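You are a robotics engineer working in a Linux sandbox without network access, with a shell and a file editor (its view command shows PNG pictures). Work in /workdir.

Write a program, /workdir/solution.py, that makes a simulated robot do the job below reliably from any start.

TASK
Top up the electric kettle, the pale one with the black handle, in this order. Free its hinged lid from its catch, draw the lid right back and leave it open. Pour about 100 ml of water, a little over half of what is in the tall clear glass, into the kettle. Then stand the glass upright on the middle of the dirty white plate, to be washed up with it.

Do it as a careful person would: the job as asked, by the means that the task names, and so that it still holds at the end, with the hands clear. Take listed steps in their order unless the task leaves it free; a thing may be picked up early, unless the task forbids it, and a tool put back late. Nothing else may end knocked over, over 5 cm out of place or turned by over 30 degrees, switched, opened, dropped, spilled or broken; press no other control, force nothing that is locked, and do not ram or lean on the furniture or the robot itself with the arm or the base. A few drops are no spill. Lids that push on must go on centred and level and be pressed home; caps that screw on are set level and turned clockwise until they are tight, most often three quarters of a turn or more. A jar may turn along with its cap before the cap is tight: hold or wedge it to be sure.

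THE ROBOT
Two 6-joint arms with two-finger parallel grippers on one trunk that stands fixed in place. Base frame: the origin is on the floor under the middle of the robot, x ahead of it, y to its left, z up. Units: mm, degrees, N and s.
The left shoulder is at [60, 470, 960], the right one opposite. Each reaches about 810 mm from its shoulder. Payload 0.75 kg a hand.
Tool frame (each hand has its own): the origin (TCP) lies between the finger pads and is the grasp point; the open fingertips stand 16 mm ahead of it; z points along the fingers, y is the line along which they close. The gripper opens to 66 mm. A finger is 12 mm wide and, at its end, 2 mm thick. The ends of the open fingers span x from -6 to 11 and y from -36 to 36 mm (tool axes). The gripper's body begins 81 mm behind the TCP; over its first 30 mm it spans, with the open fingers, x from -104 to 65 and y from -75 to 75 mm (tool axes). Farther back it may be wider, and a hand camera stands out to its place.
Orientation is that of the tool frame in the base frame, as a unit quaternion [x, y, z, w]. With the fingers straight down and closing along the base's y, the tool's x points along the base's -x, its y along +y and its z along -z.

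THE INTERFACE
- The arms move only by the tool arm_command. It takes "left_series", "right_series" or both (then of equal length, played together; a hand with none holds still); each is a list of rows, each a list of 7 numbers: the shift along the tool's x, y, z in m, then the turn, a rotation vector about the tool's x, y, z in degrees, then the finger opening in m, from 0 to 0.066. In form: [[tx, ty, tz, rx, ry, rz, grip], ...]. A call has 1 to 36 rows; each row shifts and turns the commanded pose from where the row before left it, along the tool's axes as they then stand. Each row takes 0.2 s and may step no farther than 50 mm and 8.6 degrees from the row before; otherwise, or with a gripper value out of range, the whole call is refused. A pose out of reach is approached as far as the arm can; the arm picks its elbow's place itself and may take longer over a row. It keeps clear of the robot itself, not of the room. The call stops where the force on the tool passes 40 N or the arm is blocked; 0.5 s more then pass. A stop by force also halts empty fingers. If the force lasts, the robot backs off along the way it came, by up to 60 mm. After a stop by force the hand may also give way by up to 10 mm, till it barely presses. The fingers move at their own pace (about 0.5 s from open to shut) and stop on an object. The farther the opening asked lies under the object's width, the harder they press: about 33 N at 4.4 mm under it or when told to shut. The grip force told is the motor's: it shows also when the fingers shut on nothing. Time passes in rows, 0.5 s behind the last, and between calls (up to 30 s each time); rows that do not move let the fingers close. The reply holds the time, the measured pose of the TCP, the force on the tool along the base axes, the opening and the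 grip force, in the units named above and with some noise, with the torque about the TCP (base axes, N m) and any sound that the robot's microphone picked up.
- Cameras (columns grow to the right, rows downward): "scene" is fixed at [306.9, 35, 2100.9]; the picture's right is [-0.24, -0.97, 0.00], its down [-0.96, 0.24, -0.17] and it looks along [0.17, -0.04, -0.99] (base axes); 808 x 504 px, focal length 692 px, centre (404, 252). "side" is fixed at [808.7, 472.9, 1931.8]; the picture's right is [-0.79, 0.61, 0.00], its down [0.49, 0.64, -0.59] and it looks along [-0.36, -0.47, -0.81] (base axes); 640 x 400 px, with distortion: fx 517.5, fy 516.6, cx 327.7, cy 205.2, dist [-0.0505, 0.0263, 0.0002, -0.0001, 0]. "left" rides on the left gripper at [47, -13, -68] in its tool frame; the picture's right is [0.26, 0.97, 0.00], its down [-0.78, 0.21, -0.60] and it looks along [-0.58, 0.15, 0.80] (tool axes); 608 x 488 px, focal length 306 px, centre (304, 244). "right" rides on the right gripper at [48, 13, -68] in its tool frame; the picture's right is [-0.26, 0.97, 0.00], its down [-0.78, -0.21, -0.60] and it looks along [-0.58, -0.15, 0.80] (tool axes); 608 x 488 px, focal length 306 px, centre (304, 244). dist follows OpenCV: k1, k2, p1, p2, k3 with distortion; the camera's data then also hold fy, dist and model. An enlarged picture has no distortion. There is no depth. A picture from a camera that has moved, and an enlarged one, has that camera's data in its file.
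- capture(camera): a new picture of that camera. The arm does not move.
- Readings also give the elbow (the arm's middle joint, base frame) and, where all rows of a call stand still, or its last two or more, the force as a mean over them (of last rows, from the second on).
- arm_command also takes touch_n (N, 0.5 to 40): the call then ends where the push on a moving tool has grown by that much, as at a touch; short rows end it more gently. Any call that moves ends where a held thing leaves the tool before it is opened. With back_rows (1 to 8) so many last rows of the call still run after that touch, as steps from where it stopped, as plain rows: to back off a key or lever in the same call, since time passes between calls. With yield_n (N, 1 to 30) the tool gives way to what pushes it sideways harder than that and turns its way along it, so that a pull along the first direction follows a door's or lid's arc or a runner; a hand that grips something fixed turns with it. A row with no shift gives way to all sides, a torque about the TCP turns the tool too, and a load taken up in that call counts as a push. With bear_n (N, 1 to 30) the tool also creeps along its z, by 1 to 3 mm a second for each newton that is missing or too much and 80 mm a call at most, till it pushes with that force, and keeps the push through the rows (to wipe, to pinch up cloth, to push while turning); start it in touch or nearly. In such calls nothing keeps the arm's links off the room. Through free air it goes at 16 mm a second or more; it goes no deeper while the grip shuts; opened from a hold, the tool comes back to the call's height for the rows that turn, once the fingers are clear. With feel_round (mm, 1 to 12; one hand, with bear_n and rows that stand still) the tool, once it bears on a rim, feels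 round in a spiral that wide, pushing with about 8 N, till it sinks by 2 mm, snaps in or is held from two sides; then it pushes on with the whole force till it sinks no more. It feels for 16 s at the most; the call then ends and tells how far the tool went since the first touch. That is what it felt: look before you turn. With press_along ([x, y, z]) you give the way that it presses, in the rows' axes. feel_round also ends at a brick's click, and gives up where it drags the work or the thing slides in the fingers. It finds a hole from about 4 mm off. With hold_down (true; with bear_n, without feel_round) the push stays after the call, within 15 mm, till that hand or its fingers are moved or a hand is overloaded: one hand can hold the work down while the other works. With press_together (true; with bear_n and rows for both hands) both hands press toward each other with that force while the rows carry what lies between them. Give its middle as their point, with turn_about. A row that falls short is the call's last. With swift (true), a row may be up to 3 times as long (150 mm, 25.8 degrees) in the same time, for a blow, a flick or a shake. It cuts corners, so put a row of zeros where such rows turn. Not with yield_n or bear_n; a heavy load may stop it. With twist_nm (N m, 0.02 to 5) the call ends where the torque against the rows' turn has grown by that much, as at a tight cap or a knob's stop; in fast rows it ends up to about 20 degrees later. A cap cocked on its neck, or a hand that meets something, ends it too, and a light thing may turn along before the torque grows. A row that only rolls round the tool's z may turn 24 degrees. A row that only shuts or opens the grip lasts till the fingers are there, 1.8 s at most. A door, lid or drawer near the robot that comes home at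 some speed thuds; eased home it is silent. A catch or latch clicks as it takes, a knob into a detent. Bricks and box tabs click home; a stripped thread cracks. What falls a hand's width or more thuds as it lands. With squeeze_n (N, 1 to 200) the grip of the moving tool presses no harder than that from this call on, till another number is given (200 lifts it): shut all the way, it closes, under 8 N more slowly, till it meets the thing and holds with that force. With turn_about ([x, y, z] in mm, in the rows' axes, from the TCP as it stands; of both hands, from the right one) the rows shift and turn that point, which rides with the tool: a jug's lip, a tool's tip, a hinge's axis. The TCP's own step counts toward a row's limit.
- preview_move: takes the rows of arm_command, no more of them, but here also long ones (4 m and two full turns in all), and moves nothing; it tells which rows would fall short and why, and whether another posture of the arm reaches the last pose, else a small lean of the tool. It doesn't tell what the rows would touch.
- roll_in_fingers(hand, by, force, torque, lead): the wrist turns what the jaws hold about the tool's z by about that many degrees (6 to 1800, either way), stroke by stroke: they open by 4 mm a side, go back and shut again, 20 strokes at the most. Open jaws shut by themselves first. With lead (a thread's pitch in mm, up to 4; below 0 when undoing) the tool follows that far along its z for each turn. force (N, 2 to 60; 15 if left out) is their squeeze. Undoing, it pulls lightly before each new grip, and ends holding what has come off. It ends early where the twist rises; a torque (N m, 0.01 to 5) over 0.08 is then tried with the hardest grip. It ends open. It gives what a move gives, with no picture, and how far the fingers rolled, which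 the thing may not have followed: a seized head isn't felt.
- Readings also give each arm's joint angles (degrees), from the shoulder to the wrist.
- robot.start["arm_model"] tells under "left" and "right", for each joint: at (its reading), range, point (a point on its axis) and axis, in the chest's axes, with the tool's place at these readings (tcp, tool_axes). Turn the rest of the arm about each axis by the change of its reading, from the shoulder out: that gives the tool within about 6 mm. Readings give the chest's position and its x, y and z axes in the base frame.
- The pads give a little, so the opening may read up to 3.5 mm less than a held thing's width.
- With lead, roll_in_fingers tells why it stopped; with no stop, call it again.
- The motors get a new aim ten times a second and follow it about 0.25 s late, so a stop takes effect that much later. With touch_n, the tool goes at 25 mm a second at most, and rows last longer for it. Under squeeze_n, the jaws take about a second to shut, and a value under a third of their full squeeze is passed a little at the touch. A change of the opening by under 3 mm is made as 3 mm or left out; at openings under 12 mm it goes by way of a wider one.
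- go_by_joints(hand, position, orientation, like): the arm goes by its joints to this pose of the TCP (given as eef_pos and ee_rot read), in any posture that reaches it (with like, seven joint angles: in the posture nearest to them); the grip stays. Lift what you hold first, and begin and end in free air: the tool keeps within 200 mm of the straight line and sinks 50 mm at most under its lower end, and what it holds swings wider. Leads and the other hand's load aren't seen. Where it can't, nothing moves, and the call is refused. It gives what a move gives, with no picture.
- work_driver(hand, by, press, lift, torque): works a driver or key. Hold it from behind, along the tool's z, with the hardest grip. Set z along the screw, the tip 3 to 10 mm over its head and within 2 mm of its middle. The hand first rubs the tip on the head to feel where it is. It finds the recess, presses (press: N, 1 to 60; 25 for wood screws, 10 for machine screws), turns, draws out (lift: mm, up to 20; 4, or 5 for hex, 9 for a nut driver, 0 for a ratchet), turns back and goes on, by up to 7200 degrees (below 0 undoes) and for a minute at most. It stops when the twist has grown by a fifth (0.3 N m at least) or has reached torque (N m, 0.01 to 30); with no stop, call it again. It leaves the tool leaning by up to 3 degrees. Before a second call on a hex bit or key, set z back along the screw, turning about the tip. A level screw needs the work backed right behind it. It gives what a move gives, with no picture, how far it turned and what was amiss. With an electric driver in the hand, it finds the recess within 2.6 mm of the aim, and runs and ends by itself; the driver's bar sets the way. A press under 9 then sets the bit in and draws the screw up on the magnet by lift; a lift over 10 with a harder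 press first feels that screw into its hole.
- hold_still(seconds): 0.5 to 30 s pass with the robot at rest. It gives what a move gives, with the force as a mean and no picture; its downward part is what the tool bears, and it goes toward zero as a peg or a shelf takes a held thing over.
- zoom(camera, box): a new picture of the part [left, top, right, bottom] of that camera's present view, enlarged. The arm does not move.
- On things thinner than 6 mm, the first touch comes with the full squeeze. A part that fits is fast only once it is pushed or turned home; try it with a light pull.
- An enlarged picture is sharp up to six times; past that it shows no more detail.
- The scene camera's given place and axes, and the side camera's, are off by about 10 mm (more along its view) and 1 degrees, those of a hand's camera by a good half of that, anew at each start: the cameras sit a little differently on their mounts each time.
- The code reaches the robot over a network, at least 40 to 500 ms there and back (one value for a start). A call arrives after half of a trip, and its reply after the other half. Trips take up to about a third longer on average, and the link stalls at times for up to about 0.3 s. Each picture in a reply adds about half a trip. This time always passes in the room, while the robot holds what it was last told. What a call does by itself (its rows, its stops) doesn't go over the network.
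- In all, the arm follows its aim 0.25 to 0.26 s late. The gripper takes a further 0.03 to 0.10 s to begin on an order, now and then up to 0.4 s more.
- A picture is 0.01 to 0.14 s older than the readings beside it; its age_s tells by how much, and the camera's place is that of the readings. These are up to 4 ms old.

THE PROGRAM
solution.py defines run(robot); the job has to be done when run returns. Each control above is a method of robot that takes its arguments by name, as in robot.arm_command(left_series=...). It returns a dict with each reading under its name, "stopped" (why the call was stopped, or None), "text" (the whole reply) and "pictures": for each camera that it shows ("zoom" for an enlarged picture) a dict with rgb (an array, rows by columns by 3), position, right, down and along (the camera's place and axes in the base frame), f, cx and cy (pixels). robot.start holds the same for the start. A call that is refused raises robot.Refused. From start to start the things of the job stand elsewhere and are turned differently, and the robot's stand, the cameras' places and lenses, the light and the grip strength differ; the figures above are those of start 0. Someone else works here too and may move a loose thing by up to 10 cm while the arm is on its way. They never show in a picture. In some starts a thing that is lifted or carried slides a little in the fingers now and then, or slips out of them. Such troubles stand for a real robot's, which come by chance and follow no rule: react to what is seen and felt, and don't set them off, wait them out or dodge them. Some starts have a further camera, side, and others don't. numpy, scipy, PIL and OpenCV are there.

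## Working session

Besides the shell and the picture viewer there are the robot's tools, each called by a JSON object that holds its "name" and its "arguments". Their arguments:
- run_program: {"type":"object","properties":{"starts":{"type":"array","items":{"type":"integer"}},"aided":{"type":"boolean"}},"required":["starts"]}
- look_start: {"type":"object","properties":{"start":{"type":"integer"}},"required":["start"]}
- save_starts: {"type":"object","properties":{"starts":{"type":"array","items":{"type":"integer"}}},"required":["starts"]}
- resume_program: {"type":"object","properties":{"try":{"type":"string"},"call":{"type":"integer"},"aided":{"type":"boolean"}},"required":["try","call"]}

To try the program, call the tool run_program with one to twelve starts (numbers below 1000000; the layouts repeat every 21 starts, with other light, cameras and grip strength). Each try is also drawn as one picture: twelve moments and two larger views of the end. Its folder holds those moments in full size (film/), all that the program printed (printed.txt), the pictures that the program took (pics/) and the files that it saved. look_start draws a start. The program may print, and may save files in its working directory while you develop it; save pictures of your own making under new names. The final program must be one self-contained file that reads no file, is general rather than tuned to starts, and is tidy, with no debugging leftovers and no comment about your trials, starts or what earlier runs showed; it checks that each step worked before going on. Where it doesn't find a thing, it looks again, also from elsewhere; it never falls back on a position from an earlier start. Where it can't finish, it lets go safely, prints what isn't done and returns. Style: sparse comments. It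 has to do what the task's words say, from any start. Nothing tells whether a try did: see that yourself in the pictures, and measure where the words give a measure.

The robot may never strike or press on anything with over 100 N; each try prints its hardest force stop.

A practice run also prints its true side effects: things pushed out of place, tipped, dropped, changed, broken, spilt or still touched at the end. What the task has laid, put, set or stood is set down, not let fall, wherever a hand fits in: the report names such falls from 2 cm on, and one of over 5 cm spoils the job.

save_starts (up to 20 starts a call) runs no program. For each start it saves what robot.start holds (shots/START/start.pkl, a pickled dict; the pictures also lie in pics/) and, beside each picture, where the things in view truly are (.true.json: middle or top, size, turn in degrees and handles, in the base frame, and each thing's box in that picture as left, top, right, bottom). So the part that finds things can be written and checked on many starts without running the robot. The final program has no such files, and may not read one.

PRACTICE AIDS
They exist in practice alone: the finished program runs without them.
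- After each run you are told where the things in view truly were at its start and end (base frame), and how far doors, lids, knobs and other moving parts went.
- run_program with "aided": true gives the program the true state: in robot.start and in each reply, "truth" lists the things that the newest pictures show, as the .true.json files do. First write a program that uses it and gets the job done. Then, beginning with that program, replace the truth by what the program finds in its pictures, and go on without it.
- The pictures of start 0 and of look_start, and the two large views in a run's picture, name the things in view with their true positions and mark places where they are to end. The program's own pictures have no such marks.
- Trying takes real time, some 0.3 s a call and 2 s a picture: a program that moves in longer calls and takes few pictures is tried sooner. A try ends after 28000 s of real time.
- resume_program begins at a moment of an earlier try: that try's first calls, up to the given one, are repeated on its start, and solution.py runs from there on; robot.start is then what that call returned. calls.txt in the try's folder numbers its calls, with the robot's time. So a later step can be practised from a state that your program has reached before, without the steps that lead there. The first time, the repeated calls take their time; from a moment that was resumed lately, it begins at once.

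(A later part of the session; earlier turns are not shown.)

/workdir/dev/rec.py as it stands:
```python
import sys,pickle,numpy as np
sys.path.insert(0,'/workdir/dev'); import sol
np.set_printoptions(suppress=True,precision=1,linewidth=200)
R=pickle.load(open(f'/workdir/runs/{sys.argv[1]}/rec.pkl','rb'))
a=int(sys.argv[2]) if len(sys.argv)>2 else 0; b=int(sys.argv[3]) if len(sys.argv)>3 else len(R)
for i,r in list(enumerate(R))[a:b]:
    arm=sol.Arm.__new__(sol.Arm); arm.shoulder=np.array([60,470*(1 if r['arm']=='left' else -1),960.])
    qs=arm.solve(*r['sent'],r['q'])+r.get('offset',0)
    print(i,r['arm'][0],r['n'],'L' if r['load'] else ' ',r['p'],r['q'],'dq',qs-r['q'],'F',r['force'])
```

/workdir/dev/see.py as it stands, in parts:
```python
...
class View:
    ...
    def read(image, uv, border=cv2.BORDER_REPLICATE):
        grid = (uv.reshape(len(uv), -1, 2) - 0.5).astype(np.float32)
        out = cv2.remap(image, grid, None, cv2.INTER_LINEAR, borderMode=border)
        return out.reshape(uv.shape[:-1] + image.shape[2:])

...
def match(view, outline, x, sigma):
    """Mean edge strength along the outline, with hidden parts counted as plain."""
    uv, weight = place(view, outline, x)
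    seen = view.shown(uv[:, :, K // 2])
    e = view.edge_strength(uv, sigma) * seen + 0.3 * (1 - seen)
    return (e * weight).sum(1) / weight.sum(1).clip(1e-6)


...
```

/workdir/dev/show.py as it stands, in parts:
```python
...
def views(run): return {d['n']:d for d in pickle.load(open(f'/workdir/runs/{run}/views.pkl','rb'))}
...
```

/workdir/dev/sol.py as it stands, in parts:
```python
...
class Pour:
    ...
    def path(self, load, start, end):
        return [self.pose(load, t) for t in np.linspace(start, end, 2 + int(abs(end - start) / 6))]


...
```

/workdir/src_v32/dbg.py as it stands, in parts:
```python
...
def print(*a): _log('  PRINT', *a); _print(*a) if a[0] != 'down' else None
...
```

{"name": "run_program", "arguments": {"starts": [1045,1046,1050,1051,1052,1053,1054,1055,1056,1060,1068,1070]}}

```text
start 1045: the program ran to its end; ended at 496 s after 271 calls; force stops 0; side effects: none; picture: runs/034_start1045/film.png
truly, at the start (base frame, mm): kettle lid middle [369.0, 92.0, 1109.0], turned to -0.0 degrees (shut 0.0, open 82.0); tall glass middle [532.0, -69.0, 985.0], turned -117.0 degrees; electric kettle middle [361.0, 65.0, 1008.0], turned -105.0 degrees; plate top [430.0, -320.0, 916.0], turned -90.0 degrees; dinner plate middle [430.0, -320.0, 922.0], turned -90.0 degrees; dish brush middle [560.0, -505.0, 930.0], turned -82.0 degrees; dial middle [570.0, 620.0, 958.0], turned to 0.0 degrees (shut 0.0, open 355.0); kitchen timer middle [570.0, 620.0, 927.0], turned -65.0 degrees; fork middle [625.0, -505.0, 921.0], turned -87.0 degrees; cutlery drawer middle [489.0, -418.0, 774.0], slid to 0.0 (shut 0.0, open 420.0)
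truly, at the end (base frame, mm): kettle lid middle [356.0, 44.0, 1166.0], turned to 81.8 degrees (shut 0.0, open 82.0); tall glass middle [428.0, -322.0, 991.0], turned 176.0 degrees; electric kettle middle [361.0, 65.0, 1008.0], turned -104.0 degrees; plate top [430.0, -320.0, 916.0], turned -90.0 degrees; dinner plate middle [430.0, -320.0, 922.0], turned -90.0 degrees; dish brush middle [560.0, -505.0, 930.0], turned -82.0 degrees; dial middle [570.0, 620.0, 958.0], turned to 0.0 degrees (shut 0.0, open 355.0); kitchen timer middle [570.0, 620.0, 927.0], turned -65.0 degrees; fork middle [625.0, -505.0, 921.0], turned -87.0 degrees
truly, parts that move: kettle lid turns from 0 (shut) to 82 (open) degrees: -0 at the start, -0 to 82 on the way, 81.8 at the end; dial turns from 0 (shut) to 355 (open) degrees: 0 at the start, 0 to 0 on the way, 0 at the end; cutlery drawer slides from 0 (shut) to 420 (open) mm: 0 at the start, 0 to 0 on the way, 0 at the end; kettle switch turns from 0 (shut) to 14 (open) degrees: -0 at the start, -0 to -0 on the way, 0 at the end
swing_lid:l grasp:r set_down:r grasp:l! grasp:l 177ml tip:l 66ml(t77.9 m72) set_down:l grasp:r set_down:r

start 1046: the program ran to its end; ended at 424 s after 227 calls; force stops 0; side effects: none; picture: runs/034_start1046/film.png
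truly, at the start (base frame, mm): kettle lid middle [530.0, 213.0, 1109.0], turned to -0.0 degrees (shut 0.0, open 82.0); tall glass middle [604.0, -50.0, 985.0], turned 76.0 degrees; electric kettle middle [547.0, 191.0, 1008.0], turned -50.0 degrees; plate top [530.0, -270.0, 916.0], turned -90.0 degrees; dinner plate middle [530.0, -270.0, 922.0], turned -90.0 degrees; dish brush middle [660.0, -455.0, 930.0], turned -82.0 degrees
truly, at the end (base frame, mm): kettle lid middle [565.0, 172.0, 1166.0], turned to 82.0 degrees (shut 0.0, open 82.0); tall glass middle [528.0, -271.0, 991.0], turned 62.0 degrees; electric kettle middle [550.0, 188.0, 1008.0], turned -49.0 degrees; plate top [530.0, -270.0, 916.0], turned -90.0 degrees; dinner plate middle [530.0, -270.0, 922.0], turned -90.0 degrees; dish brush middle [660.0, -455.0, 930.0], turned -82.0 degrees
truly, parts that move: kettle lid turns from 0 (shut) to 82 (open) degrees: -0 at the start, -0 to 82 on the way, 82 at the end; kettle switch turns from 0 (shut) to 14 (open) degrees: -0 at the start, -0 to -0 on the way, 0 at the end; cutlery drawer slides from 0 (shut) to 420 (open) mm: 0 at the start, 0 to 0 on the way, 0 at the end; dial turns from 0 (shut) to 355 (open) degrees: 0 at the start, 0 to 0 on the way, 0 at the end
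swing_lid:l grasp:r set_down:r grasp:l 175ml tip:l 76ml(t78.1 m71) set_down:l grasp:r set_down:r

start 1050: the program ran to its end; ended at 531 s after 263 calls; force stops 0; side effects: none; picture: runs/034_start1050/film.png
truly, at the start (base frame, mm): kettle lid middle [582.0, 210.0, 1109.0], turned to -0.0 degrees (shut 0.0, open 82.0); tall glass middle [626.0, -21.0, 985.0], turned -46.0 degrees; electric kettle middle [588.0, 182.0, 1008.0], turned -76.0 degrees; plate top [558.0, -247.0, 916.0], turned -84.0 degrees; dinner plate middle [558.0, -247.0, 922.0], turned -84.0 degrees
truly, at the end (base frame, mm): kettle lid middle [593.0, 162.0, 1166.0], turned to 81.8 degrees (shut 0.0, open 82.0); tall glass middle [557.0, -249.0, 991.0], turned -79.0 degrees; electric kettle middle [587.0, 183.0, 1008.0], turned -76.0 degrees; plate top [558.0, -247.0, 916.0], turned -84.0 degrees; dinner plate middle [558.0, -247.0, 922.0], turned -84.0 degrees
truly, parts that move: kettle lid turns from 0 (shut) to 82 (open) degrees: -0 at the start, -0 to 82 on the way, 81.8 at the end; kettle switch turns from 0 (shut) to 14 (open) degrees: -0 at the start, -0 to -0 on the way, 0 at the end; dial turns from 0 (shut) to 355 (open) degrees: 0 at the start, 0 to 0 on the way, 0 at the end
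swing_lid:l! swing_lid:l! swing_lid:l grasp:r set_down:r grasp:l 177ml tip:l 71ml(t78.4 m68) set_down:l grasp:r set_down:r

start 1051: the program ran to its end; ended at 429 s after 227 calls; force stops 0; side effects: none; picture: runs/034_start1051/film.png
truly, at the start (base frame, mm): kettle lid middle [589.0, 206.0, 1109.0], turned to -0.0 degrees (shut 0.0, open 82.0); tall glass middle [591.0, -119.0, 985.0], turned 101.0 degrees; electric kettle middle [580.0, 179.0, 1008.0], turned -106.0 degrees; plate top [530.0, -370.0, 916.0], turned -90.0 degrees; dinner plate middle [530.0, -370.0, 922.0], turned -90.0 degrees; kettle switch middle [481.0, 182.0, 932.0], turned to -0.0 degrees (shut 0.0, open 14.0); dial middle [670.0, 570.0, 958.0], turned to 0.0 degrees (shut 0.0, open 355.0); dish brush middle [660.0, -555.0, 930.0], turned -82.0 degrees; kitchen timer middle [670.0, 570.0, 927.0], turned -65.0 degrees
truly, at the end (base frame, mm): kettle lid middle [576.0, 157.0, 1166.0], turned to 82.0 degrees (shut 0.0, open 82.0); tall glass middle [530.0, -373.0, 991.0], turned 79.0 degrees; electric kettle middle [581.0, 178.0, 1008.0], turned -105.0 degrees; plate top [530.0, -370.0, 916.0], turned -90.0 degrees; dinner plate middle [530.0, -370.0, 922.0], turned -90.0 degrees; dial middle [670.0, 570.0, 958.0], turned to 0.0 degrees (shut 0.0, open 355.0)
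truly, parts that move: kettle lid turns from 0 (shut) to 82 (open) degrees: -0 at the start, -0 to 82 on the way, 82 at the end; kettle switch turns from 0 (shut) to 14 (open) degrees: -0 at the start, -0 to -0 on the way, 0 at the end; dial turns from 0 (shut) to 355 (open) degrees: 0 at the start, 0 to 0 on the way, 0 at the end
swing_lid:l grasp:r set_down:r grasp:l 177ml tip:l 64ml(t78.4 m67) set_down:l grasp:r set_down:r

start 1052: the program ran to its end; ended at 486 s after 240 calls; force stops 0; side effects: none; picture: runs/034_start1052/film.png
truly, at the start (base frame, mm): kettle lid middle [524.0, 277.0, 1109.0], turned to -0.0 degrees (shut 0.0, open 82.0); tall glass middle [577.0, -19.0, 985.0], turned 53.0 degrees; electric kettle middle [501.0, 260.0, 1008.0], turned -141.0 degrees; plate top [530.0, -270.0, 916.0], turned -90.0 degrees; kettle switch middle [422.0, 321.0, 932.0], turned to -0.0 degrees (shut 0.0, open 14.0); dinner plate middle [530.0, -270.0, 922.0], turned -90.0 degrees; dish brush middle [660.0, -455.0, 930.0], turned -82.0 degrees
truly, at the end (base frame, mm): kettle lid middle [482.0, 248.0, 1166.0], turned to 81.8 degrees (shut 0.0, open 82.0); tall glass middle [528.0, -272.0, 991.0], turned -21.0 degrees; electric kettle middle [499.0, 262.0, 1008.0], turned -142.0 degrees; plate top [530.0, -270.0, 916.0], turned -90.0 degrees; kettle switch middle [420.0, 323.0, 932.0], turned to 0.0 degrees (shut 0.0, open 14.0); dinner plate middle [530.0, -270.0, 922.0], turned -90.0 degrees; dish brush middle [660.0, -455.0, 930.0], turned -82.0 degrees
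truly, parts that move: kettle lid turns from 0 (shut) to 82 (open) degrees: -0 at the start, -0 to 82 on the way, 81.8 at the end; kettle switch turns from 0 (shut) to 14 (open) degrees: -0 at the start, -0 to -0 on the way, 0 at the end; cutlery drawer slides from 0 (shut) to 420 (open) mm: 0 at the start, 0 to 0 on the way, 0 at the end; dial turns from 0 (shut) to 355 (open) degrees: 0 at the start, 0 to 0 on the way, 0 at the end
swing_lid:l grasp:l! grasp:l 177ml tip:l 63ml(t78.7 m65) set_down:l grasp:r set_down:r

start 1053: the program ran to its end; ended at 357 s after 192 calls; force stops 0; side effects: none; picture: runs/034_start1053/film.png
truly, at the start (base frame, mm): kettle lid middle [585.0, 238.0, 1109.0], turned to -0.0 degrees (shut 0.0, open 82.0); tall glass middle [559.0, 33.0, 985.0], turned 123.0 degrees; electric kettle middle [609.0, 223.0, 1008.0], turned -30.0 degrees; plate top [580.0, -220.0, 916.0], turned -90.0 degrees; dinner plate middle [580.0, -220.0, 922.0], turned -90.0 degrees
truly, at the end (base frame, mm): kettle lid middle [629.0, 212.0, 1166.0], turned to 81.8 degrees (shut 0.0, open 82.0); tall glass middle [579.0, -223.0, 991.0], turned 81.0 degrees; electric kettle middle [610.0, 223.0, 1008.0], turned -30.0 degrees; plate top [580.0, -220.0, 916.0], turned -90.0 degrees
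truly, parts that move: kettle lid turns from 0 (shut) to 82 (open) degrees: -0 at the start, -0 to 82 on the way, 81.8 at the end; cutlery drawer slides from 0 (shut) to 420 (open) mm: 0 at the start, 0 to 0 on the way, 0 at the end; kettle switch turns from 0 (shut) to 14 (open) degrees: -0 at the start, -0 to -0 on the way, 0 at the end; dial turns from 0 (shut) to 355 (open) degrees: 0 at the start, 0 to 0 on the way, 0 at the end
swing_lid:l grasp:l 178ml tip:l 78ml(t77.8 m73) set_down:l grasp:r set_down:r

start 1054: the program ran to its end; ended at 369 s after 202 calls; force stops 0; side effects: none; picture: runs/034_start1054/film.png
truly, at the start (base frame, mm): kettle lid middle [411.0, 102.0, 1109.0], turned to -0.0 degrees (shut 0.0, open 82.0); tall glass middle [438.0, -144.0, 985.0], turned 158.0 degrees; electric kettle middle [428.0, 79.0, 1008.0], turned -53.0 degrees; plate top [430.0, -370.0, 916.0], turned -90.0 degrees; dinner plate middle [430.0, -370.0, 922.0], turned -90.0 degrees; dial middle [570.0, 570.0, 958.0], turned to 0.0 degrees (shut 0.0, open 355.0); dish brush middle [560.0, -555.0, 930.0], turned -82.0 degrees; kitchen timer middle [570.0, 570.0, 927.0], turned -65.0 degrees; fork middle [625.0, -555.0, 921.0], turned -87.0 degrees; cutlery drawer middle [489.0, -468.0, 774.0], slid to 0.0 (shut 0.0, open 420.0)
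truly, at the end (base frame, mm): kettle lid middle [443.0, 59.0, 1166.0], turned to 81.8 degrees (shut 0.0, open 82.0); tall glass middle [429.0, -370.0, 991.0], turned 164.0 degrees; electric kettle middle [430.0, 76.0, 1008.0], turned -54.0 degrees; plate top [430.0, -370.0, 916.0], turned -90.0 degrees; dinner plate middle [430.0, -370.0, 922.0], turned -90.0 degrees; dial middle [570.0, 570.0, 958.0], turned to 0.0 degrees (shut 0.0, open 355.0); dish brush middle [560.0, -555.0, 930.0], turned -82.0 degrees; kitchen timer middle [570.0, 570.0, 927.0], turned -65.0 degrees; fork middle [625.0, -555.0, 921.0], turned -87.0 degrees
truly, parts that move: kettle lid turns from 0 (shut) to 82 (open) degrees: -0 at the start, -0 to 82 on the way, 81.8 at the end; dial turns from 0 (shut) to 355 (open) degrees: 0 at the start, 0 to 0 on the way, 0 at the end; cutlery drawer slides from 0 (shut) to 420 (open) mm: 0 at the start, 0 to 0 on the way, 0 at the end; kettle switch turns from 0 (shut) to 14 (open) degrees: -0 at the start, -0 to -0 on the way, 0 at the end
swing_lid:l grasp:l 177ml tip:l 68ml(t77.8 m72) set_down:l grasp:r set_down:r

start 1055: the program ran to its end; ended at 357 s after 186 calls; force stops 0; side effects: none; picture: runs/034_start1055/film.png
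truly, at the start (base frame, mm): kettle lid middle [505.0, 238.0, 1109.0], turned to -0.0 degrees (shut 0.0, open 82.0); tall glass middle [623.0, -15.0, 985.0], turned -67.0 degrees; electric kettle middle [533.0, 241.0, 1008.0], turned 8.0 degrees; plate top [530.0, -270.0, 916.0], turned -90.0 degrees; dinner plate middle [530.0, -270.0, 922.0], turned -90.0 degrees; dish brush middle [660.0, -455.0, 930.0], turned -82.0 degrees
truly, at the end (base frame, mm): kettle lid middle [556.0, 245.0, 1166.0], turned to 81.9 degrees (shut 0.0, open 82.0); tall glass middle [529.0, -270.0, 991.0], turned -120.0 degrees; electric kettle middle [534.0, 241.0, 1008.0], turned 8.0 degrees; plate top [530.0, -270.0, 916.0], turned -90.0 degrees; dinner plate middle [530.0, -270.0, 922.0], turned -90.0 degrees; dish brush middle [660.0, -455.0, 930.0], turned -82.0 degrees
truly, parts that move: kettle lid turns from 0 (shut) to 82 (open) degrees: -0 at the start, -0 to 82 on the way, 81.9 at the end; kettle switch turns from 0 (shut) to 14 (open) degrees: -0 at the start, -0 to -0 on the way, 0 at the end; cutlery drawer slides from 0 (shut) to 420 (open) mm: 0 at the start, 0 to 0 on the way, 0 at the end
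swing_lid:l grasp:l 179ml tip:l 67ml(t78.1 m70) set_down:l grasp:r set_down:r

start 1056: the program ran to its end; ended at 387 s after 212 calls; force stops 0; side effects: none; picture: runs/034_start1056/film.png
truly, at the start (base frame, mm): kettle lid middle [569.0, 190.0, 1109.0], turned to -0.0 degrees (shut 0.0, open 82.0); tall glass middle [557.0, -41.0, 985.0], turned 82.0 degrees; electric kettle middle [563.0, 218.0, 1008.0], turned 102.0 degrees; plate top [530.0, -270.0, 916.0], turned -90.0 degrees; dinner plate middle [530.0, -270.0, 922.0], turned -90.0 degrees; dish brush middle [660.0, -455.0, 930.0], turned -82.0 degrees
truly, at the end (base frame, mm): kettle lid middle [556.0, 240.0, 1166.0], turned to 81.9 degrees (shut 0.0, open 82.0); tall glass middle [528.0, -274.0, 991.0], turned 28.0 degrees; electric kettle middle [561.0, 219.0, 1008.0], turned 102.0 degrees; plate top [530.0, -270.0, 916.0], turned -90.0 degrees; dinner plate middle [530.0, -270.0, 922.0], turned -90.0 degrees; dish brush middle [660.0, -455.0, 930.0], turned -82.0 degrees
truly, parts that move: kettle lid turns from 0 (shut) to 82 (open) degrees: -0 at the start, -0 to 82 on the way, 81.9 at the end; cutlery drawer slides from 0 (shut) to 420 (open) mm: 0 at the start, 0 to 0 on the way, 0 at the end; kettle switch turns from 0 (shut) to 14 (open) degrees: -0 at the start, -0 to -0 on the way, 0 at the end; dial turns from 0 (shut) to 355 (open) degrees: 0 at the start, 0 to 0 on the way, 0 at the end
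swing_lid:l grasp:l 176ml tip:l 77ml(t78.1 m70) set_down:l grasp:r! grasp:r set_down:r

start 1060: the program ran to its end; ended at 531 s after 246 calls; force stops 0; side effects: kettle was pushed out of place; picture: runs/034_start1060/film.png
truly, at the start (base frame, mm): kettle lid middle [366.0, 103.0, 1109.0], turned to -0.0 degrees (shut 0.0, open 82.0); tall glass middle [409.0, -119.0, 985.0], turned -71.0 degrees; electric kettle middle [338.0, 103.0, 1008.0], turned -178.0 degrees; plate top [430.0, -370.0, 916.0], turned -90.0 degrees; dinner plate middle [430.0, -370.0, 922.0], turned -90.0 degrees; dial middle [570.0, 570.0, 958.0], turned to 0.0 degrees (shut 0.0, open 355.0); kettle switch middle [310.0, 199.0, 932.0], turned to -0.0 degrees (shut 0.0, open 14.0); dish brush middle [560.0, -555.0, 930.0], turned -82.0 degrees; kitchen timer middle [570.0, 570.0, 927.0], turned -65.0 degrees; fork middle [625.0, -555.0, 921.0], turned -87.0 degrees; cutlery drawer middle [489.0, -468.0, 774.0], slid to 0.0 (shut 0.0, open 420.0)
truly, at the end (base frame, mm): kettle lid middle [362.0, 298.0, 1166.0], turned to 81.8 degrees (shut 0.0, open 82.0); tall glass middle [429.0, -371.0, 991.0], turned -71.0 degrees; electric kettle middle [372.0, 278.0, 1008.0], turned 117.0 degrees; plate top [430.0, -370.0, 916.0], turned -90.0 degrees; dinner plate middle [430.0, -370.0, 922.0], turned -90.0 degrees; kettle switch middle [448.0, 344.0, 932.0], turned to 0.0 degrees (shut 0.0, open 14.0); dial middle [570.0, 570.0, 958.0], turned to 0.0 degrees (shut 0.0, open 355.0); dish brush middle [560.0, -555.0, 930.0], turned -82.0 degrees; kitchen timer middle [570.0, 570.0, 927.0], turned -65.0 degrees; fork middle [625.0, -555.0, 921.0], turned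 -87.0 degrees
truly, parts that move: kettle lid turns from 0 (shut) to 82 (open) degrees: -0 at the start, -0 to 82 on the way, 81.8 at the end; dial turns from 0 (shut) to 355 (open) degrees: 0 at the start, 0 to 0 on the way, 0 at the end; kettle switch turns from 0 (shut) to 14 (open) degrees: -0 at the start, -0 to -0 on the way, 0 at the end; cutlery drawer slides from 0 (shut) to 420 (open) mm: 0 at the start, 0 to 0 on the way, 0 at the end
swing_lid:l swing_lid:l grasp:l 177ml tip:l 80ml(t77.9 m72) set_down:l grasp:r set_down:r

start 1068: the program ran to its end; ended at 327 s after 163 calls; force stops 0; side effects: none; picture: runs/034_start1068/film.png
truly, at the start (base frame, mm): kettle lid middle [475.0, 115.0, 1109.0], turned to -0.0 degrees (shut 0.0, open 82.0); tall glass middle [441.0, -75.0, 985.0], turned -99.0 degrees; electric kettle middle [476.0, 143.0, 1008.0], turned 88.0 degrees; plate top [430.0, -320.0, 916.0], turned -90.0 degrees; dinner plate middle [430.0, -320.0, 922.0], turned -90.0 degrees; dish brush middle [560.0, -505.0, 930.0], turned -82.0 degrees; dial middle [570.0, 620.0, 958.0], turned to 0.0 degrees (shut 0.0, open 355.0); kitchen timer middle [570.0, 620.0, 927.0], turned -65.0 degrees; fork middle [625.0, -505.0, 921.0], turned -87.0 degrees; cutlery drawer middle [489.0, -418.0, 774.0], slid to 0.0 (shut 0.0, open 420.0)
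truly, at the end (base frame, mm): kettle lid middle [476.0, 165.0, 1166.0], turned to 81.8 degrees (shut 0.0, open 82.0); tall glass middle [427.0, -320.0, 991.0], turned -153.0 degrees; electric kettle middle [475.0, 143.0, 1008.0], turned 87.0 degrees; plate top [430.0, -320.0, 916.0], turned -90.0 degrees; dinner plate middle [430.0, -320.0, 922.0], turned -90.0 degrees; dish brush middle [560.0, -505.0, 930.0], turned -82.0 degrees; dial middle [570.0, 620.0, 958.0], turned to 0.0 degrees (shut 0.0, open 355.0); kitchen timer middle [570.0, 620.0, 927.0], turned -65.0 degrees; fork middle [625.0, -505.0, 921.0], turned -87.0 degrees
truly, parts that move: kettle lid turns from 0 (shut) to 82 (open) degrees: -0 at the start, -0 to 81.8 on the way, 81.8 at the end; dial turns from 0 (shut) to 355 (open) degrees: 0 at the start, 0 to 0 on the way, 0 at the end; cutlery drawer slides from 0 (shut) to 420 (open) mm: 0 at the start, 0 to 0 on the way, 0 at the end; kettle switch turns from 0 (shut) to 14 (open) degrees: -0 at the start, -0 to -0 on the way, 0 at the end
swing_lid:l! swing_lid:l grasp:r 176ml tip:r 75ml(t78.1 m71) set_down:r

start 1070: the program ran to its end; ended at 350 s after 148 calls; force stops 0; side effects: none; picture: runs/034_start1070/film.png
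truly, at the start (base frame, mm): kettle lid middle [382.0, 110.0, 1109.0], turned to -0.0 degrees (shut 0.0, open 82.0); tall glass middle [481.0, -110.0, 985.0], turned -89.0 degrees; electric kettle middle [410.0, 109.0, 1008.0], turned 1.0 degrees; plate top [430.0, -370.0, 916.0], turned -90.0 degrees; dinner plate middle [430.0, -370.0, 922.0], turned -90.0 degrees; dial middle [570.0, 570.0, 958.0], turned to 0.0 degrees (shut 0.0, open 355.0); dish brush middle [560.0, -555.0, 930.0], turned -82.0 degrees; kitchen timer middle [570.0, 570.0, 927.0], turned -65.0 degrees; fork middle [625.0, -555.0, 921.0], turned -87.0 degrees; cutlery drawer middle [489.0, -468.0, 774.0], slid to 0.0 (shut 0.0, open 420.0)
truly, at the end (base frame, mm): kettle lid middle [435.0, 110.0, 1166.0], turned to 81.8 degrees (shut 0.0, open 82.0); tall glass middle [428.0, -371.0, 991.0], turned -83.0 degrees; electric kettle middle [414.0, 109.0, 1008.0], turned -1.0 degrees; plate top [430.0, -370.0, 916.0], turned -90.0 degrees; dinner plate middle [430.0, -370.0, 922.0], turned -90.0 degrees; dial middle [570.0, 570.0, 958.0], turned to 0.0 degrees (shut 0.0, open 355.0); dish brush middle [560.0, -555.0, 930.0], turned -82.0 degrees; kitchen timer middle [570.0, 570.0, 927.0], turned -65.0 degrees; fork middle [625.0, -555.0, 921.0], turned -87.0 degrees
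truly, parts that move: kettle lid turns from 0 (shut) to 82 (open) degrees: -0 at the start, -0 to 82 on the way, 81.8 at the end; dial turns from 0 (shut) to 355 (open) degrees: 0 at the start, 0 to 0 on the way, 0 at the end; cutlery drawer slides from 0 (shut) to 420 (open) mm: 0 at the start, 0 to 0 on the way, 0 at the end; kettle switch turns from 0 (shut) to 14 (open) degrees: -0 at the start, -0 to -0 on the way, 0 at the end
swing_lid:l grasp:r 177ml tip:r 71ml(t78.1 m70) set_down:r
```

```bash
cd /workdir; sed -n '/^open_lid/,/^top_up/p' runs/034_start1060/log.txt | grep -v " look " | cut -c1-190 | tail -62; python3 dev/rec.py 034_start1060 50 85
```

```text
  -> settle ('left', ([-47.6,   0.3,  73.5,  -1.5,  71.7,   2.6]), ([-1. ,  0.4, -1.3]), ([-0.1, -0.5, -0.3]), 'lead', ([-1.2,  9.3,  4.3]))
  -> follow ('left', ([-47.7,   2.7,  77.8,  -1.4,  65.1,   2.6]), ([-1.2,  0.6, -1.5]))
  -> settle ('left', ([-47.7,   2.7,  77.8,  -1.4,  65.1,   2.6]), ([-1.2,  0.6, -1.5]), ([-0. , -0.6, -0.3]), 'lead', ([-1.2,  9.5,  4.3]))
  -> set_grip 22.9
  -> follow ('left', ([-79.3,  -7.7, 124.9, 124.2,  67.9, -74.1]), ([ 1.1, -0.5, -1.4]))
  -> set_grip 49.9
  -> follow ('left', ([-89.5, -11.4, 132.8, 119.5,  77.8, -73.1]), ([ 1. , -0.6, -0.1]))
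  -> set_grip 66.0
see_kettle left False
  -> travel ('left', ([-25. , -22.4,  97.2, -29. ,  74.3,  44.5]), ([ 0.5, -0.2,  0.8]))
  find_body [368.9 111.1 913.8   0.    0.    0.    0. ] 0.79
  #30 kettle_outline [370.2 111.6 912.7   0.    0.  183.3   0. ] sharp 0.20 
  -> travel ('left', ([-33.8, -10.5,  75.8, -17.1,  89.2,  32.3]), ([-0.6,  1.6,  1. ]))
  find_body [373.3 106.4 912.1   0.    0.    0.    0. ] 0.81
  #32 kettle_outline [371.3 108.4 915.7   0.    0.  180.2   0. ] sharp 0.16 
  -> travel ('left', ([-16.9, -29.9, 112.9, -42.6,  66.5,  59.4]), ([-2.5, -0.4,  0.1]))
  find_body [385.8  11.9 890.1   0.    0.    0.    0. ] 0.71
  #34 kettle_outline [385.5  10.8 887.1   0.    0.  258.2   0. ] sharp 0.19 
  #35 kettle_outline [369.5 109.3 912.    0.    0.  179.9  83.4] sharp 0.24 
  -> travel ('left', ([-22.4,  -9.4,  85.5, -26.1,  70.5,  40.1]), ([-1.1,  0.6,  0.5]))
  find_body [371.1 110.4 913.3   0.    0.    0.    0. ] 0.63
  #37 kettle_outline [373.3 104.9 908.7   0.    0.  125.    0. ] sharp 0.27 
  -> travel ('left', ([-28.2, -32.5, 104. , -32.1,  81.2,  49.8]), ([0.4, 1.6, 1.4]))
  find_body [371.3 108.5 913.3   0.    0.    0.    0. ] 0.72
  #39 kettle_outline [367.4 112.1 914.9   0.    0.  181.1  83.6] sharp 0.25 
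  -> travel ('left', ([-84.5,  15.7,  53.1,  37.2,  90.3, -58.2]), ([-1.2,  2.5,  2.5]))
  find_body [ 402.8 -176.8  920.6    0.     0.     0.     0. ] 0.56
  #41 kettle_outline [ 407.9 -166.4  931.     0.     0.   324.8    0. ] sharp 0.15 
  #42 kettle_outline [365.3 105.4 913.4   0.    0.  139.9   0. ] sharp 0.28 
  SOUND ['heard: click']
  -> travel ('left', ([  7.2, -37.9, 107.3, -35.7,  88.1,  55.5]), ([-1.6,  0.9, -0.3]))
  find_body [387.8 254.8 912.9   0.    0.    0.    0. ] 0.79
  #44 kettle_outline [385.8 256.9 913.    0.    0.  116.6   0. ] sharp 0.28 
  #45 kettle_outline [368.6 109.3 912.9   0.    0.  279.7   0. ] sharp 0.08 
  -> travel ('left', ([-65. ,   8.7,  73.8,  -0.1,  45.6,   0.3]), ([-0.4,  2.8,  1.4]))
  find_body [ 372.7 -279.3  903.4    0.     0.     0.     0. ] 0.55
  #47 kettle_outline [ 377.5 -282.8  901.     0.     0.    69.5    0. ] sharp 0.12 
  #48 kettle_outline [382.8 253.9 909.    0.    0.   12.    0. ] sharp 0.00 
  -> travel ('left', ([ 51.9, -44.4, 110.4, -42.6, 103.1,  69. ]), ([-1.1,  0.2, -1.1]))
  find_body [383.2 259.2 914.8   0.    0.    0.    0. ] 0.77
  #50 kettle_outline [383.1 259.4 916.2   0.    0.  117.1   0. ] sharp 0.35 
  -> travel ('right', ([ -0.1, -43.9, 112. ,   0.1,  45.6,  -0.2]), ([-0.8,  0.1, -2.7]))
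swing_lid left True
  -> travel ('left', ([-35.1, -17. ,  82.8,   0.9,  79.7,  -1.9]), ([-2.3,  0. , -1.1]))
  -> follow ('left', ([-35.1, -17. ,  82.7,   0.9,  79.6,  -1.9]), ([-2.2, -0.2, -0.7]))
  #52 kettle_outline [383.9 253.9 915.8   0.    0.  116.4   0. ] sharp 0.19 
  -> follow ('left', ([-35.3, -15.3,  89.7,   1. ,  70.9,  -1.5]), ([-0.5,  0.9,  0.4]))
  #54 kettle_outline [386.5 254.1 915.3   0.    0.  117.5   0. ] sharp 0.13 
  -> follow ('left', ([-35.4, -15. ,  89.5,   1.5,  70.7,  -2.4]), ([-0.8,  0.5,  0.4]))
  -> settle ('left', ([-35.4, -15. ,  89.5,   1.5,  70.7,  -2.4]), ([-0.8,  0.5,  0.4]), ([-0.1, -0.2, -0.3]), 'lead', ([-1.2,  8.1, -4.3]))
  -> follow ('left', ([-35.3, -12.7,  94.3,   1.6,  63.7,  -2.6]), ([-1. ,  0.7,  1. ]))
  -> settle ('left', ([-35.3, -12.7,  94.3,   1.6,  63.7,  -2.6]), ([-1. ,  0.7,  1. ]), ([ 0. , -0.3, -0.2]), 'lead', ([1.2, 8.4, 4.3]))
  -> set_grip 23.1
  -> follow ('left', ([   6.9,  -32.3,  138.7, -107.2,   66.3,   82.2]), ([ 0.8,  0.1, -0.7]))
  -> set_grip 50.2
  -> follow ('left', ([  26.2,  -35.8,  142.6, -100.6,   84.7,   77.8]), ([ 0.1, -0.7, -0.1]))
  -> set_grip 66.0
see_kettle left False
  -> travel ('left', ([  4. , -35.3, 105.8, -34.4,  84.5,  53.1]), ([-0.1,  0.7,  1. ]))
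  find_body [392.6 250.6 911.    0.    0.    0.    0. ] 0.67
  #56 kettle_outline [384.1 257.4 913.6   0.    0.  116.8  84.3] sharp 0.29 
top_up
50 l 6   [ 325.6  221.9 1219. ] [-33.8 -10.5  75.8 -17.1  89.2  32.3] dq [-0.3  0.2 -1.1  0.1  0.4 -0.4] F [-9.0, 7.3, -14.2]
51 l 1   [ 325.7  220.7 1219.2] [-34.  -10.3  75.5 -16.8  89.4  32. ] dq [-0.1  0.  -0.8 -0.2  0.2 -0.1] F [-9.0, 6.1, -13.8]
52 l 9   [ 306.6  265.6 1162.3] [-16.9 -29.9 112.9 -42.6  66.5  59.4] dq [ 0.8 -1.1  0.2 -1.   0.2  0.9] F [10.8, -4.1, 7.5]
53 l 1   [ 306.7  265.8 1161.3] [-16.8 -29.9 113.1 -42.7  66.5  59.6] dq [ 0.7 -1.1 -0.  -0.9  0.2  0.7] F [10.0, -3.2, 8.2]
54 l 7   [ 404.3  238.8 1190.3] [-22.4  -9.4  85.5 -26.1  70.5  40.1] dq [-0.   0.1 -1.1 -0.1  0.4 -0.3] F [-11.3, 4.0, -11.9]
55 l 1   [ 405.2  238.5 1190.6] [-22.4  -9.3  85.2 -26.   70.5  40.1] dq [-0.   0.  -0.8 -0.2  0.4 -0.3] F [-10.7, 5.1, -10.6]
56 l 8   [ 235.7  256.9 1191.2] [-28.2 -32.5 104.  -32.1  81.2  49.8] dq [ 0.1 -1.1  0.4 -0.8  0.2  0.7] F [8.6, -4.8, 7.4]
57 l 1   [ 235.4  256.9 1190.9] [-28.2 -32.5 104.1 -32.1  81.2  49.8] dq [ 0.1 -1.1  0.3 -0.8  0.2  0.7] F [8.4, -3.8, 8.0]
58 l 31   [ 226.     9.2 1192.4] [-84.5  15.7  53.1  37.2  90.3 -58.2] dq [-0.1  0.1 -1.   0.3  0.1  0. ] F [-0.2, 17.7, -11.6]
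59 l 1   [ 226.     9.  1192.5] [-84.5  15.8  53.   37.2  90.3 -58.2] dq [-0.1 -0.  -0.9  0.3  0.1  0. ] F [-2.3, 16.0, -10.5]
60 l 24   [ 279.8  380.3 1189.6] [  7.2 -37.9 107.3 -35.7  88.1  55.5] dq [ 0.2 -1.   0.2 -0.5 -0.3  0.3] F [9.6, -0.6, 8.5]
61 l 1   [ 279.8  380.4 1189.4] [  7.2 -37.9 107.3 -35.7  88.1  55.5] dq [ 0.2 -1.   0.2 -0.5 -0.3  0.3] F [7.9, -1.6, 7.7]
62 l 22   [ 296.5  -36.4 1163.6] [-65.    8.7  73.8  -0.1  45.6   0.3] dq [-0.2 -0.1 -0.9  0.1 -0.3 -0.3] F [-6.8, 15.3, -7.8]
63 l 1   [ 296.5  -36.8 1163.8] [-65.    8.7  73.8  -0.1  45.5   0.3] dq [-0.2 -0.1 -0.9  0.1 -0.2 -0.3] F [-6.0, 14.3, -5.5]
64 l 30   [ 239.7  485.8 1188.8] [ 51.9 -44.4 110.4 -42.6 103.1  69. ] dq [ 0.3 -0.7  0.1 -0.5  0.2 -0. ] F [7.7, 2.1, 8.3]
65 l 1   [ 239.2  485.8 1188.7] [ 52.2 -44.6 110.6 -42.8 103.2  69.2] dq [-0.  -0.5 -0.1 -0.3  0.1 -0.2] F [7.6, 2.7, 8.7]
66 l 19   [ 353.4  268.1 1223.2] [-35.1 -17.   82.8   0.9  79.7  -1.9] dq [ 0.1  0.  -0.9  0.1 -0.4  0.2] F [-7.1, 6.8, -11.3]
67 l 3   [ 353.5  267.9 1223.6] [-35.1 -17.   82.7   0.9  79.6  -1.9] dq [ 0.1  0.  -0.8  0.1 -0.3  0.2] F [-7.4, 6.3, -9.5]
68 l 1   [ 353.5  267.7 1224.1] [-35.1 -17.   82.6   0.9  79.6  -1.9] dq [ 0.1  0.  -0.7  0.1 -0.3  0.2] F [-6.2, 6.6, -8.9]
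69 l 5   [ 372.8  252.7 1181.7] [-35.3 -15.3  89.7   1.   70.9  -1.5] dq [-0.1 -0.3  0.5 -0.1 -0.5  0. ] F [0.2, 1.2, 7.8]
70 l 1   [ 372.8  252.5 1181.4] [-35.3 -15.3  89.7   1.   70.9  -1.5] dq [-0.1 -0.3  0.5 -0.1 -0.5  0. ] F [0.2, 1.7, 7.5]
71 l 3   [ 375.2  252.3 1181.3] [-35.4 -15.   89.5   1.5  70.7  -2.4] dq [-0.2 -0.2 -0.5  0.1 -0.3 -0.4] F [-8.3, 8.0, -10.0]
72 l 8   [ 391.9  241.6 1145.1] [-35.3 -12.7  94.3   1.6  63.7  -2.6] dq [ 0.1 -0.2  0.5 -0.  -0.6 -0.2] F [0.7, -1.1, 7.6]
73 l 3   [ 392.8  241.9 1142.6] [-35.3 -12.6  94.8   2.   63.1  -3. ] dq [ 0.1 -0.3  0.  -0.4 -0.   0.2] F [0.2, -0.4, 7.1]
74 l 4   [ 392.9  241.9 1142.6] [-35.3 -12.6  94.8   1.9  63.1  -3. ] dq [ 0.1 -0.3  0.  -0.3 -0.   0.2] F [0.8, -0.4, 6.6]
75 l 27   [ 349.1  329.3 1190.4] [   6.9  -32.3  138.7 -107.2   66.3   82.2] dq [ 0.4  0.2  0.3 -0.4  0.9  0. ] F [2.8, -4.4, 8.7]
76 l 3   [ 348.5  328.6 1189.3] [   7.   -32.1  138.8 -107.3   66.9   82.3] dq [ 0.3 -0.   0.2 -0.3  0.3 -0.1] F [-0.1, -1.9, 4.2]
77 l 7   [ 314.9  377.4 1181.6] [  26.2  -35.8  142.6 -100.6   84.7   77.8] dq [ 0.3 -1.2  0.4 -0.4  0.4  0.2] F [12.5, 0.5, 3.0]
78 l 3   [ 314.3  377.3 1180.6] [  26.3  -35.9  142.8 -100.6   84.8   77.8] dq [ 0.2 -1.1  0.2 -0.4  0.3  0.2] F [11.5, 2.0, 2.6]
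79 l 19   [ 298.   374.2 1191.3] [  4.  -35.3 105.8 -34.4  84.5  53.1] dq [-0.1  0.2 -0.6 -0.2  0.1 -0.1] F [-8.0, 0.7, -11.2]
80 l 1   [ 297.9  373.9 1191.5] [  3.8 -35.3 105.8 -34.3  84.5  53. ] dq [ 0.1  0.2 -0.6 -0.3  0.1  0. ] F [-4.8, 1.5, -8.0]
81 l 42   [ 326.6   13.7 1115.1] [-59.7   7.4  79.7   0.1  51.9  -0. ] dq [-0.1 -0.2 -0.2 -0.1  0.1  0. ] F [-1.3, 2.1, 1.2]
82 l 1   [ 326.6   13.7 1114.7] [-59.7   7.4  79.7   0.1  51.9  -0. ] dq [-0.1 -0.2 -0.2 -0.1  0.1  0. ] F [-2.3, 2.7, 0.8]
83 l 17   [ 348.1  -13.9 1003.7] [-59.1  14.2 113.2   0.8 -22.7  -0.6] dq [-0.1 -0.3  0.2 -0.8 -0.8  0.6] F [2.3, -3.6, 6.0]
84 l 3   [ 347.8  -13.5 1003. ] [-59.1  14.2 113.3   0.8 -22.7  -0.6] dq [-0.1 -0.3  0.1 -0.8 -0.8  0.6] F [1.7, -1.7, 6.0]
```

View /workdir/runs/034_start1060/film.png

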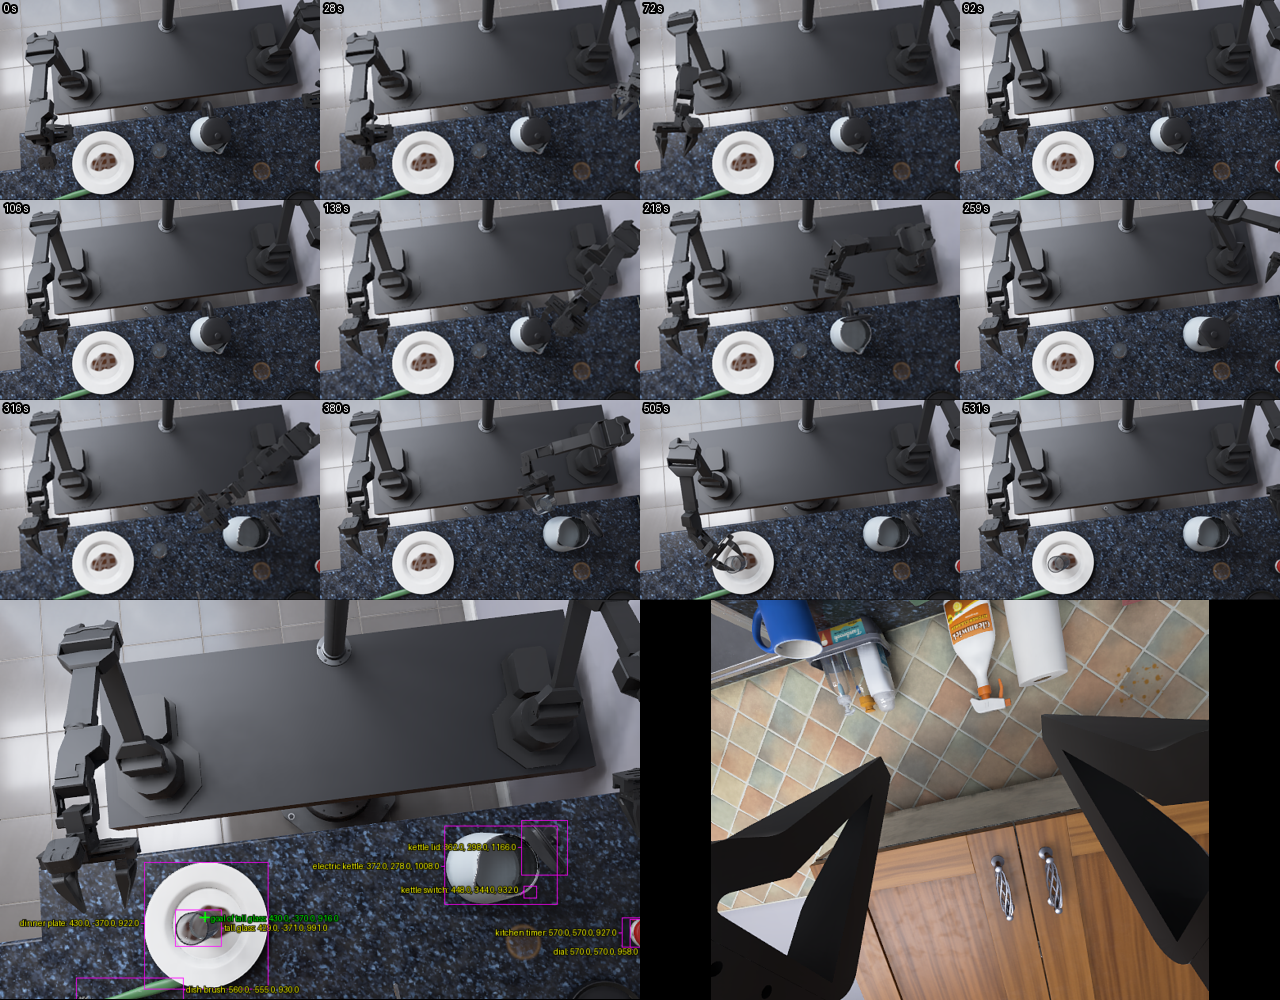

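```bash
cd /workdir; python3 dev/show.py s=0.8 c=3 034_start1060 30 32 35 37 39 42
```

```text
(no output)
```

View /workdir/pics/z.png

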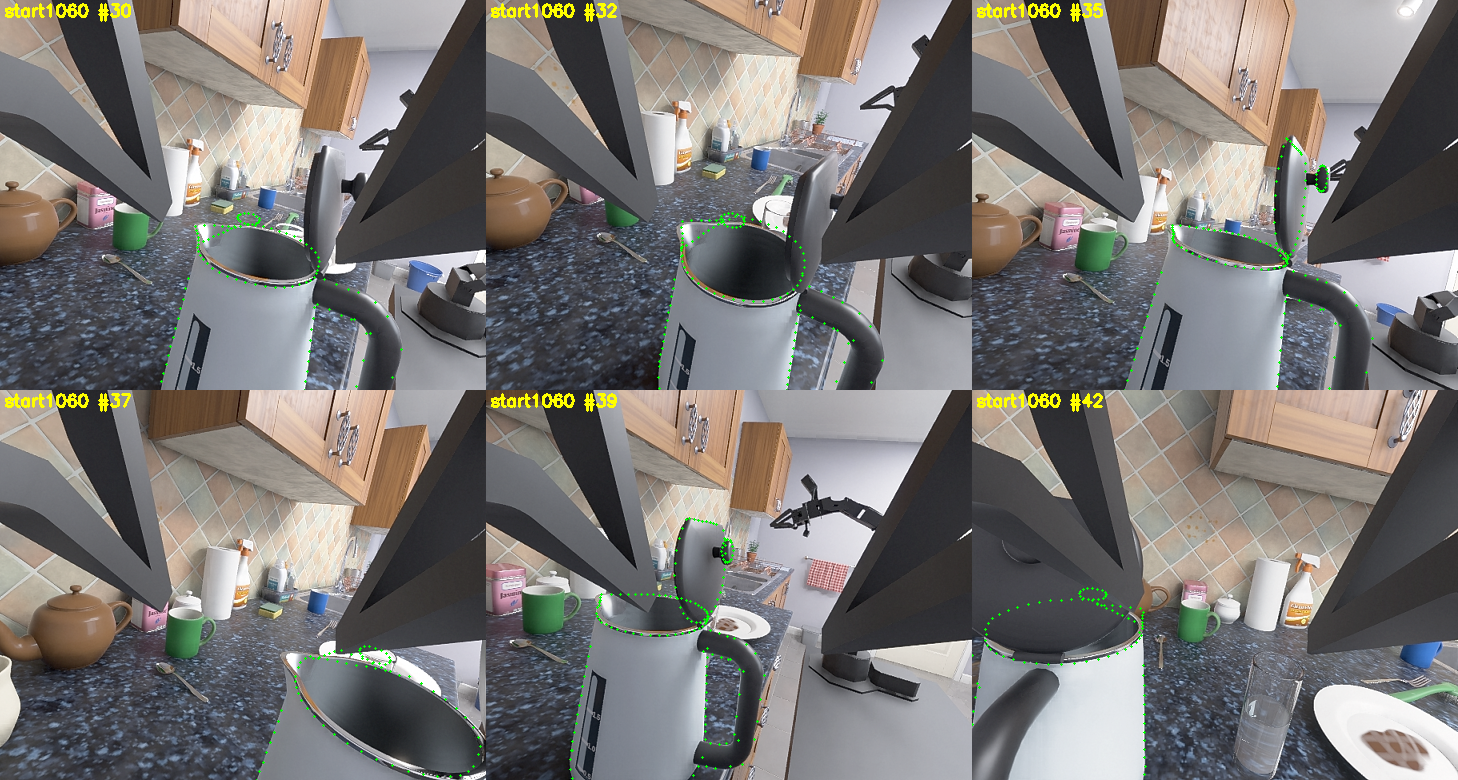

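```bash
cd /workdir; cat > dev/k4.py <<'E'
# collect see_kettle views with the true lid state and a reference pose
import sys,glob,re,pickle,numpy as np
sys.path.insert(0,'/workdir/dev'); import show
out=[]
for d in sorted(sum([glob.glob(f'/workdir/runs/{p}*') for p in ('028','029','030','031','032','033','034')],[])):
    run=d.split('/')[-1]; L=open(d+'/log.txt').read().split('\n'); V=show.views(run)
    state=0; mode=None; look=None; items=[]; ev=[]
    for i,l in enumerate(L):
        if l.startswith('see_kettle'): mode='see'; ev.append('|')
        elif l.startswith('swing_lid'): mode='swing'; ev.append('S')
        elif re.match(r'[a-z]',l): mode=None
        if mode=='swing' and re.match(r'  -> set_grip (49|50)',l): state=1
        if mode=='swing' and L[i].startswith('swing_lid') and 'False' in l: hook=True
        if ' look ' in l: look=int(l.split()[0][1:])
        if 'SOUND' in l and 'click' in l and mode=='see': break
        if ' kettle_outline ' in l and mode:
            n=int(l.split()[0][1:]); s=float(l.split('sharp')[1].split()[0]); p=V[n]['pose']
            ev.append(f'{s:.2f}{"o" if p[6]>30 else "s"}')
            items.append(dict(run=run,n=n,look=look,mode=mode,state=state,pose=p,sharp=s))
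    if len(ev)>7: print(run,' '.join(ev))
    out+=items
pickle.dump(out,open('/workdir/dev/k4.pkl','wb')); print(len(out))
E
python3 dev/k4.py
```

```text
029_start1000 | 0.34s S 0.14s 0.14s | 0.35s S 0.15s 0.14s | 0.31o
029_start1007 | 0.29s S 0.18s 0.11s | 0.27s S 0.26s 0.22s | 0.33o
029_start1008 | 0.27s S 0.16s 0.12s | 0.17o | 0.36o
030_start1012 | 0.28s 0.28s S 0.28s 0.25s | 0.38o
030_start1013 | 0.28s 0.26s S 0.28s 0.25s | 0.35o
030_start1014 | 0.27s 0.27s S 0.14s 0.12s | 0.25o
030_start1015 | 0.28s 0.28s 0.28s S 0.23s 0.19s | 0.27o
030_start1017 | 0.26s 0.26s 0.26s S 0.18s 0.18s | 0.27o
030_start1018 | 0.27s 0.12s 0.24s S 0.21s 0.18s | 0.32o
030_start1020 | 0.24s 0.24s S 0.19s 0.13s | 0.22o
030_start1021 | 0.36s 0.36s S 0.14s 0.12s | 0.32o 0.32o
030_start1022 | 0.32s 0.32s 0.29s S 0.12s 0.12s | 0.31o
031_start1024 | 0.26s 0.26s S 0.07s | 0.27s S 0.20s 0.16s | 0.33o 0.33o
031_start1025 | 0.21s 0.21s S 0.21s 0.22s | 0.33o
031_start1026 | 0.26s 0.24s 0.28s 0.25s S 0.13s 0.13s | 0.26o
031_start1027 | 0.23s 0.24s S 0.13s 0.14s | 0.33o
031_start1029 | 0.25s 0.26s S 0.18s 0.15s | 0.34o
031_start1030 | 0.27s 0.27s S 0.18s 0.21s | 0.32o 0.32o
031_start1031 | 0.28s 0.18s 0.26s S 0.17s 0.13s | 0.22o 0.22o
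031_start1032 | 0.30s 0.30s S 0.24s 0.23s | 0.38o
031_start1033 | 0.23s 0.25s S 0.29s 0.22s | 0.35o
031_start1035 | 0.27s 0.27s S 0.13s 0.14s | 0.25o
032_start63 | 0.29s S | 0.29s S 0.19s 0.13s | 0.35o
032_start70 | 0.28s 0.28s 0.31s S 0.09s | 0.29s S 0.19s 0.19s | 0.27o 0.27o
032_start72 | 0.26s 0.21s S 0.09s | 0.28s S 0.18s 0.13s | 0.29o
033_start1037 | 0.26s 0.26s 0.29s S 0.21s 0.15s | 0.34o
033_start1038 | 0.25s 0.25s S 0.17s 0.15s | 0.27o
033_start1040 | 0.28s 0.28s S 0.20s 0.23s | 0.38o
033_start1041 | 0.25s S 0.14s 0.16s | 0.28o 0.28o
033_start1042 | 0.37s 0.35s S 0.15s 0.14s | 0.33o
033_start1044 | 0.30s 0.30s S 0.19s 0.20s | 0.29o
033_start1047 | 0.24s S 0.13s 0.18s | 0.23o 0.23o
033_start1048 | 0.24s 0.12s 0.26s 0.22s 0.22o 0.22o 0.24s 0.24s 0.28s 0.11s 0.29s S 0.15s 0.14s | 0.34o
033_start1049 | 0.26s 0.23o 0.28s S 0.17s 0.09s | 0.24s S 0.16s 0.14s | 0.28o
034_start1045 | 0.28s 0.28s S 0.11s 0.17s | 0.35o 0.35o
034_start1046 | 0.26s 0.25s S 0.25s 0.24s | 0.34o
034_start1050 | 0.30s 0.30s S 0.09s | 0.29s 0.29s S 0.09s | 0.28s S 0.09s 0.11s | 0.37o
034_start1051 | 0.27s 0.22s S 0.17s 0.15s | 0.33o
034_start1052 | 0.26s 0.20s S 0.20s 0.15s | 0.29o
034_start1053 | 0.29s 0.28s S 0.25s 0.25s | 0.41o 0.41o
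034_start1054 | 0.19s 0.22s S 0.26s 0.20s | 0.33o
034_start1055 | 0.26s 0.26s S 0.25s 0.23s | 0.33o
034_start1056 | 0.26s 0.26s S 0.14s 0.16s | 0.24o
034_start1060 | 0.24s 0.18s 0.29s S 0.20s 0.16s | 0.20s 0.16s 0.19s 0.24o 0.27s 0.25o 0.15s 0.28s
034_start1068 | 0.26s 0.26s S 0.10s | 0.25s S 0.15s 0.15s | 0.25o
034_start1070 | 0.26s 0.26s S 0.27s 0.19s | 0.33o
400
```

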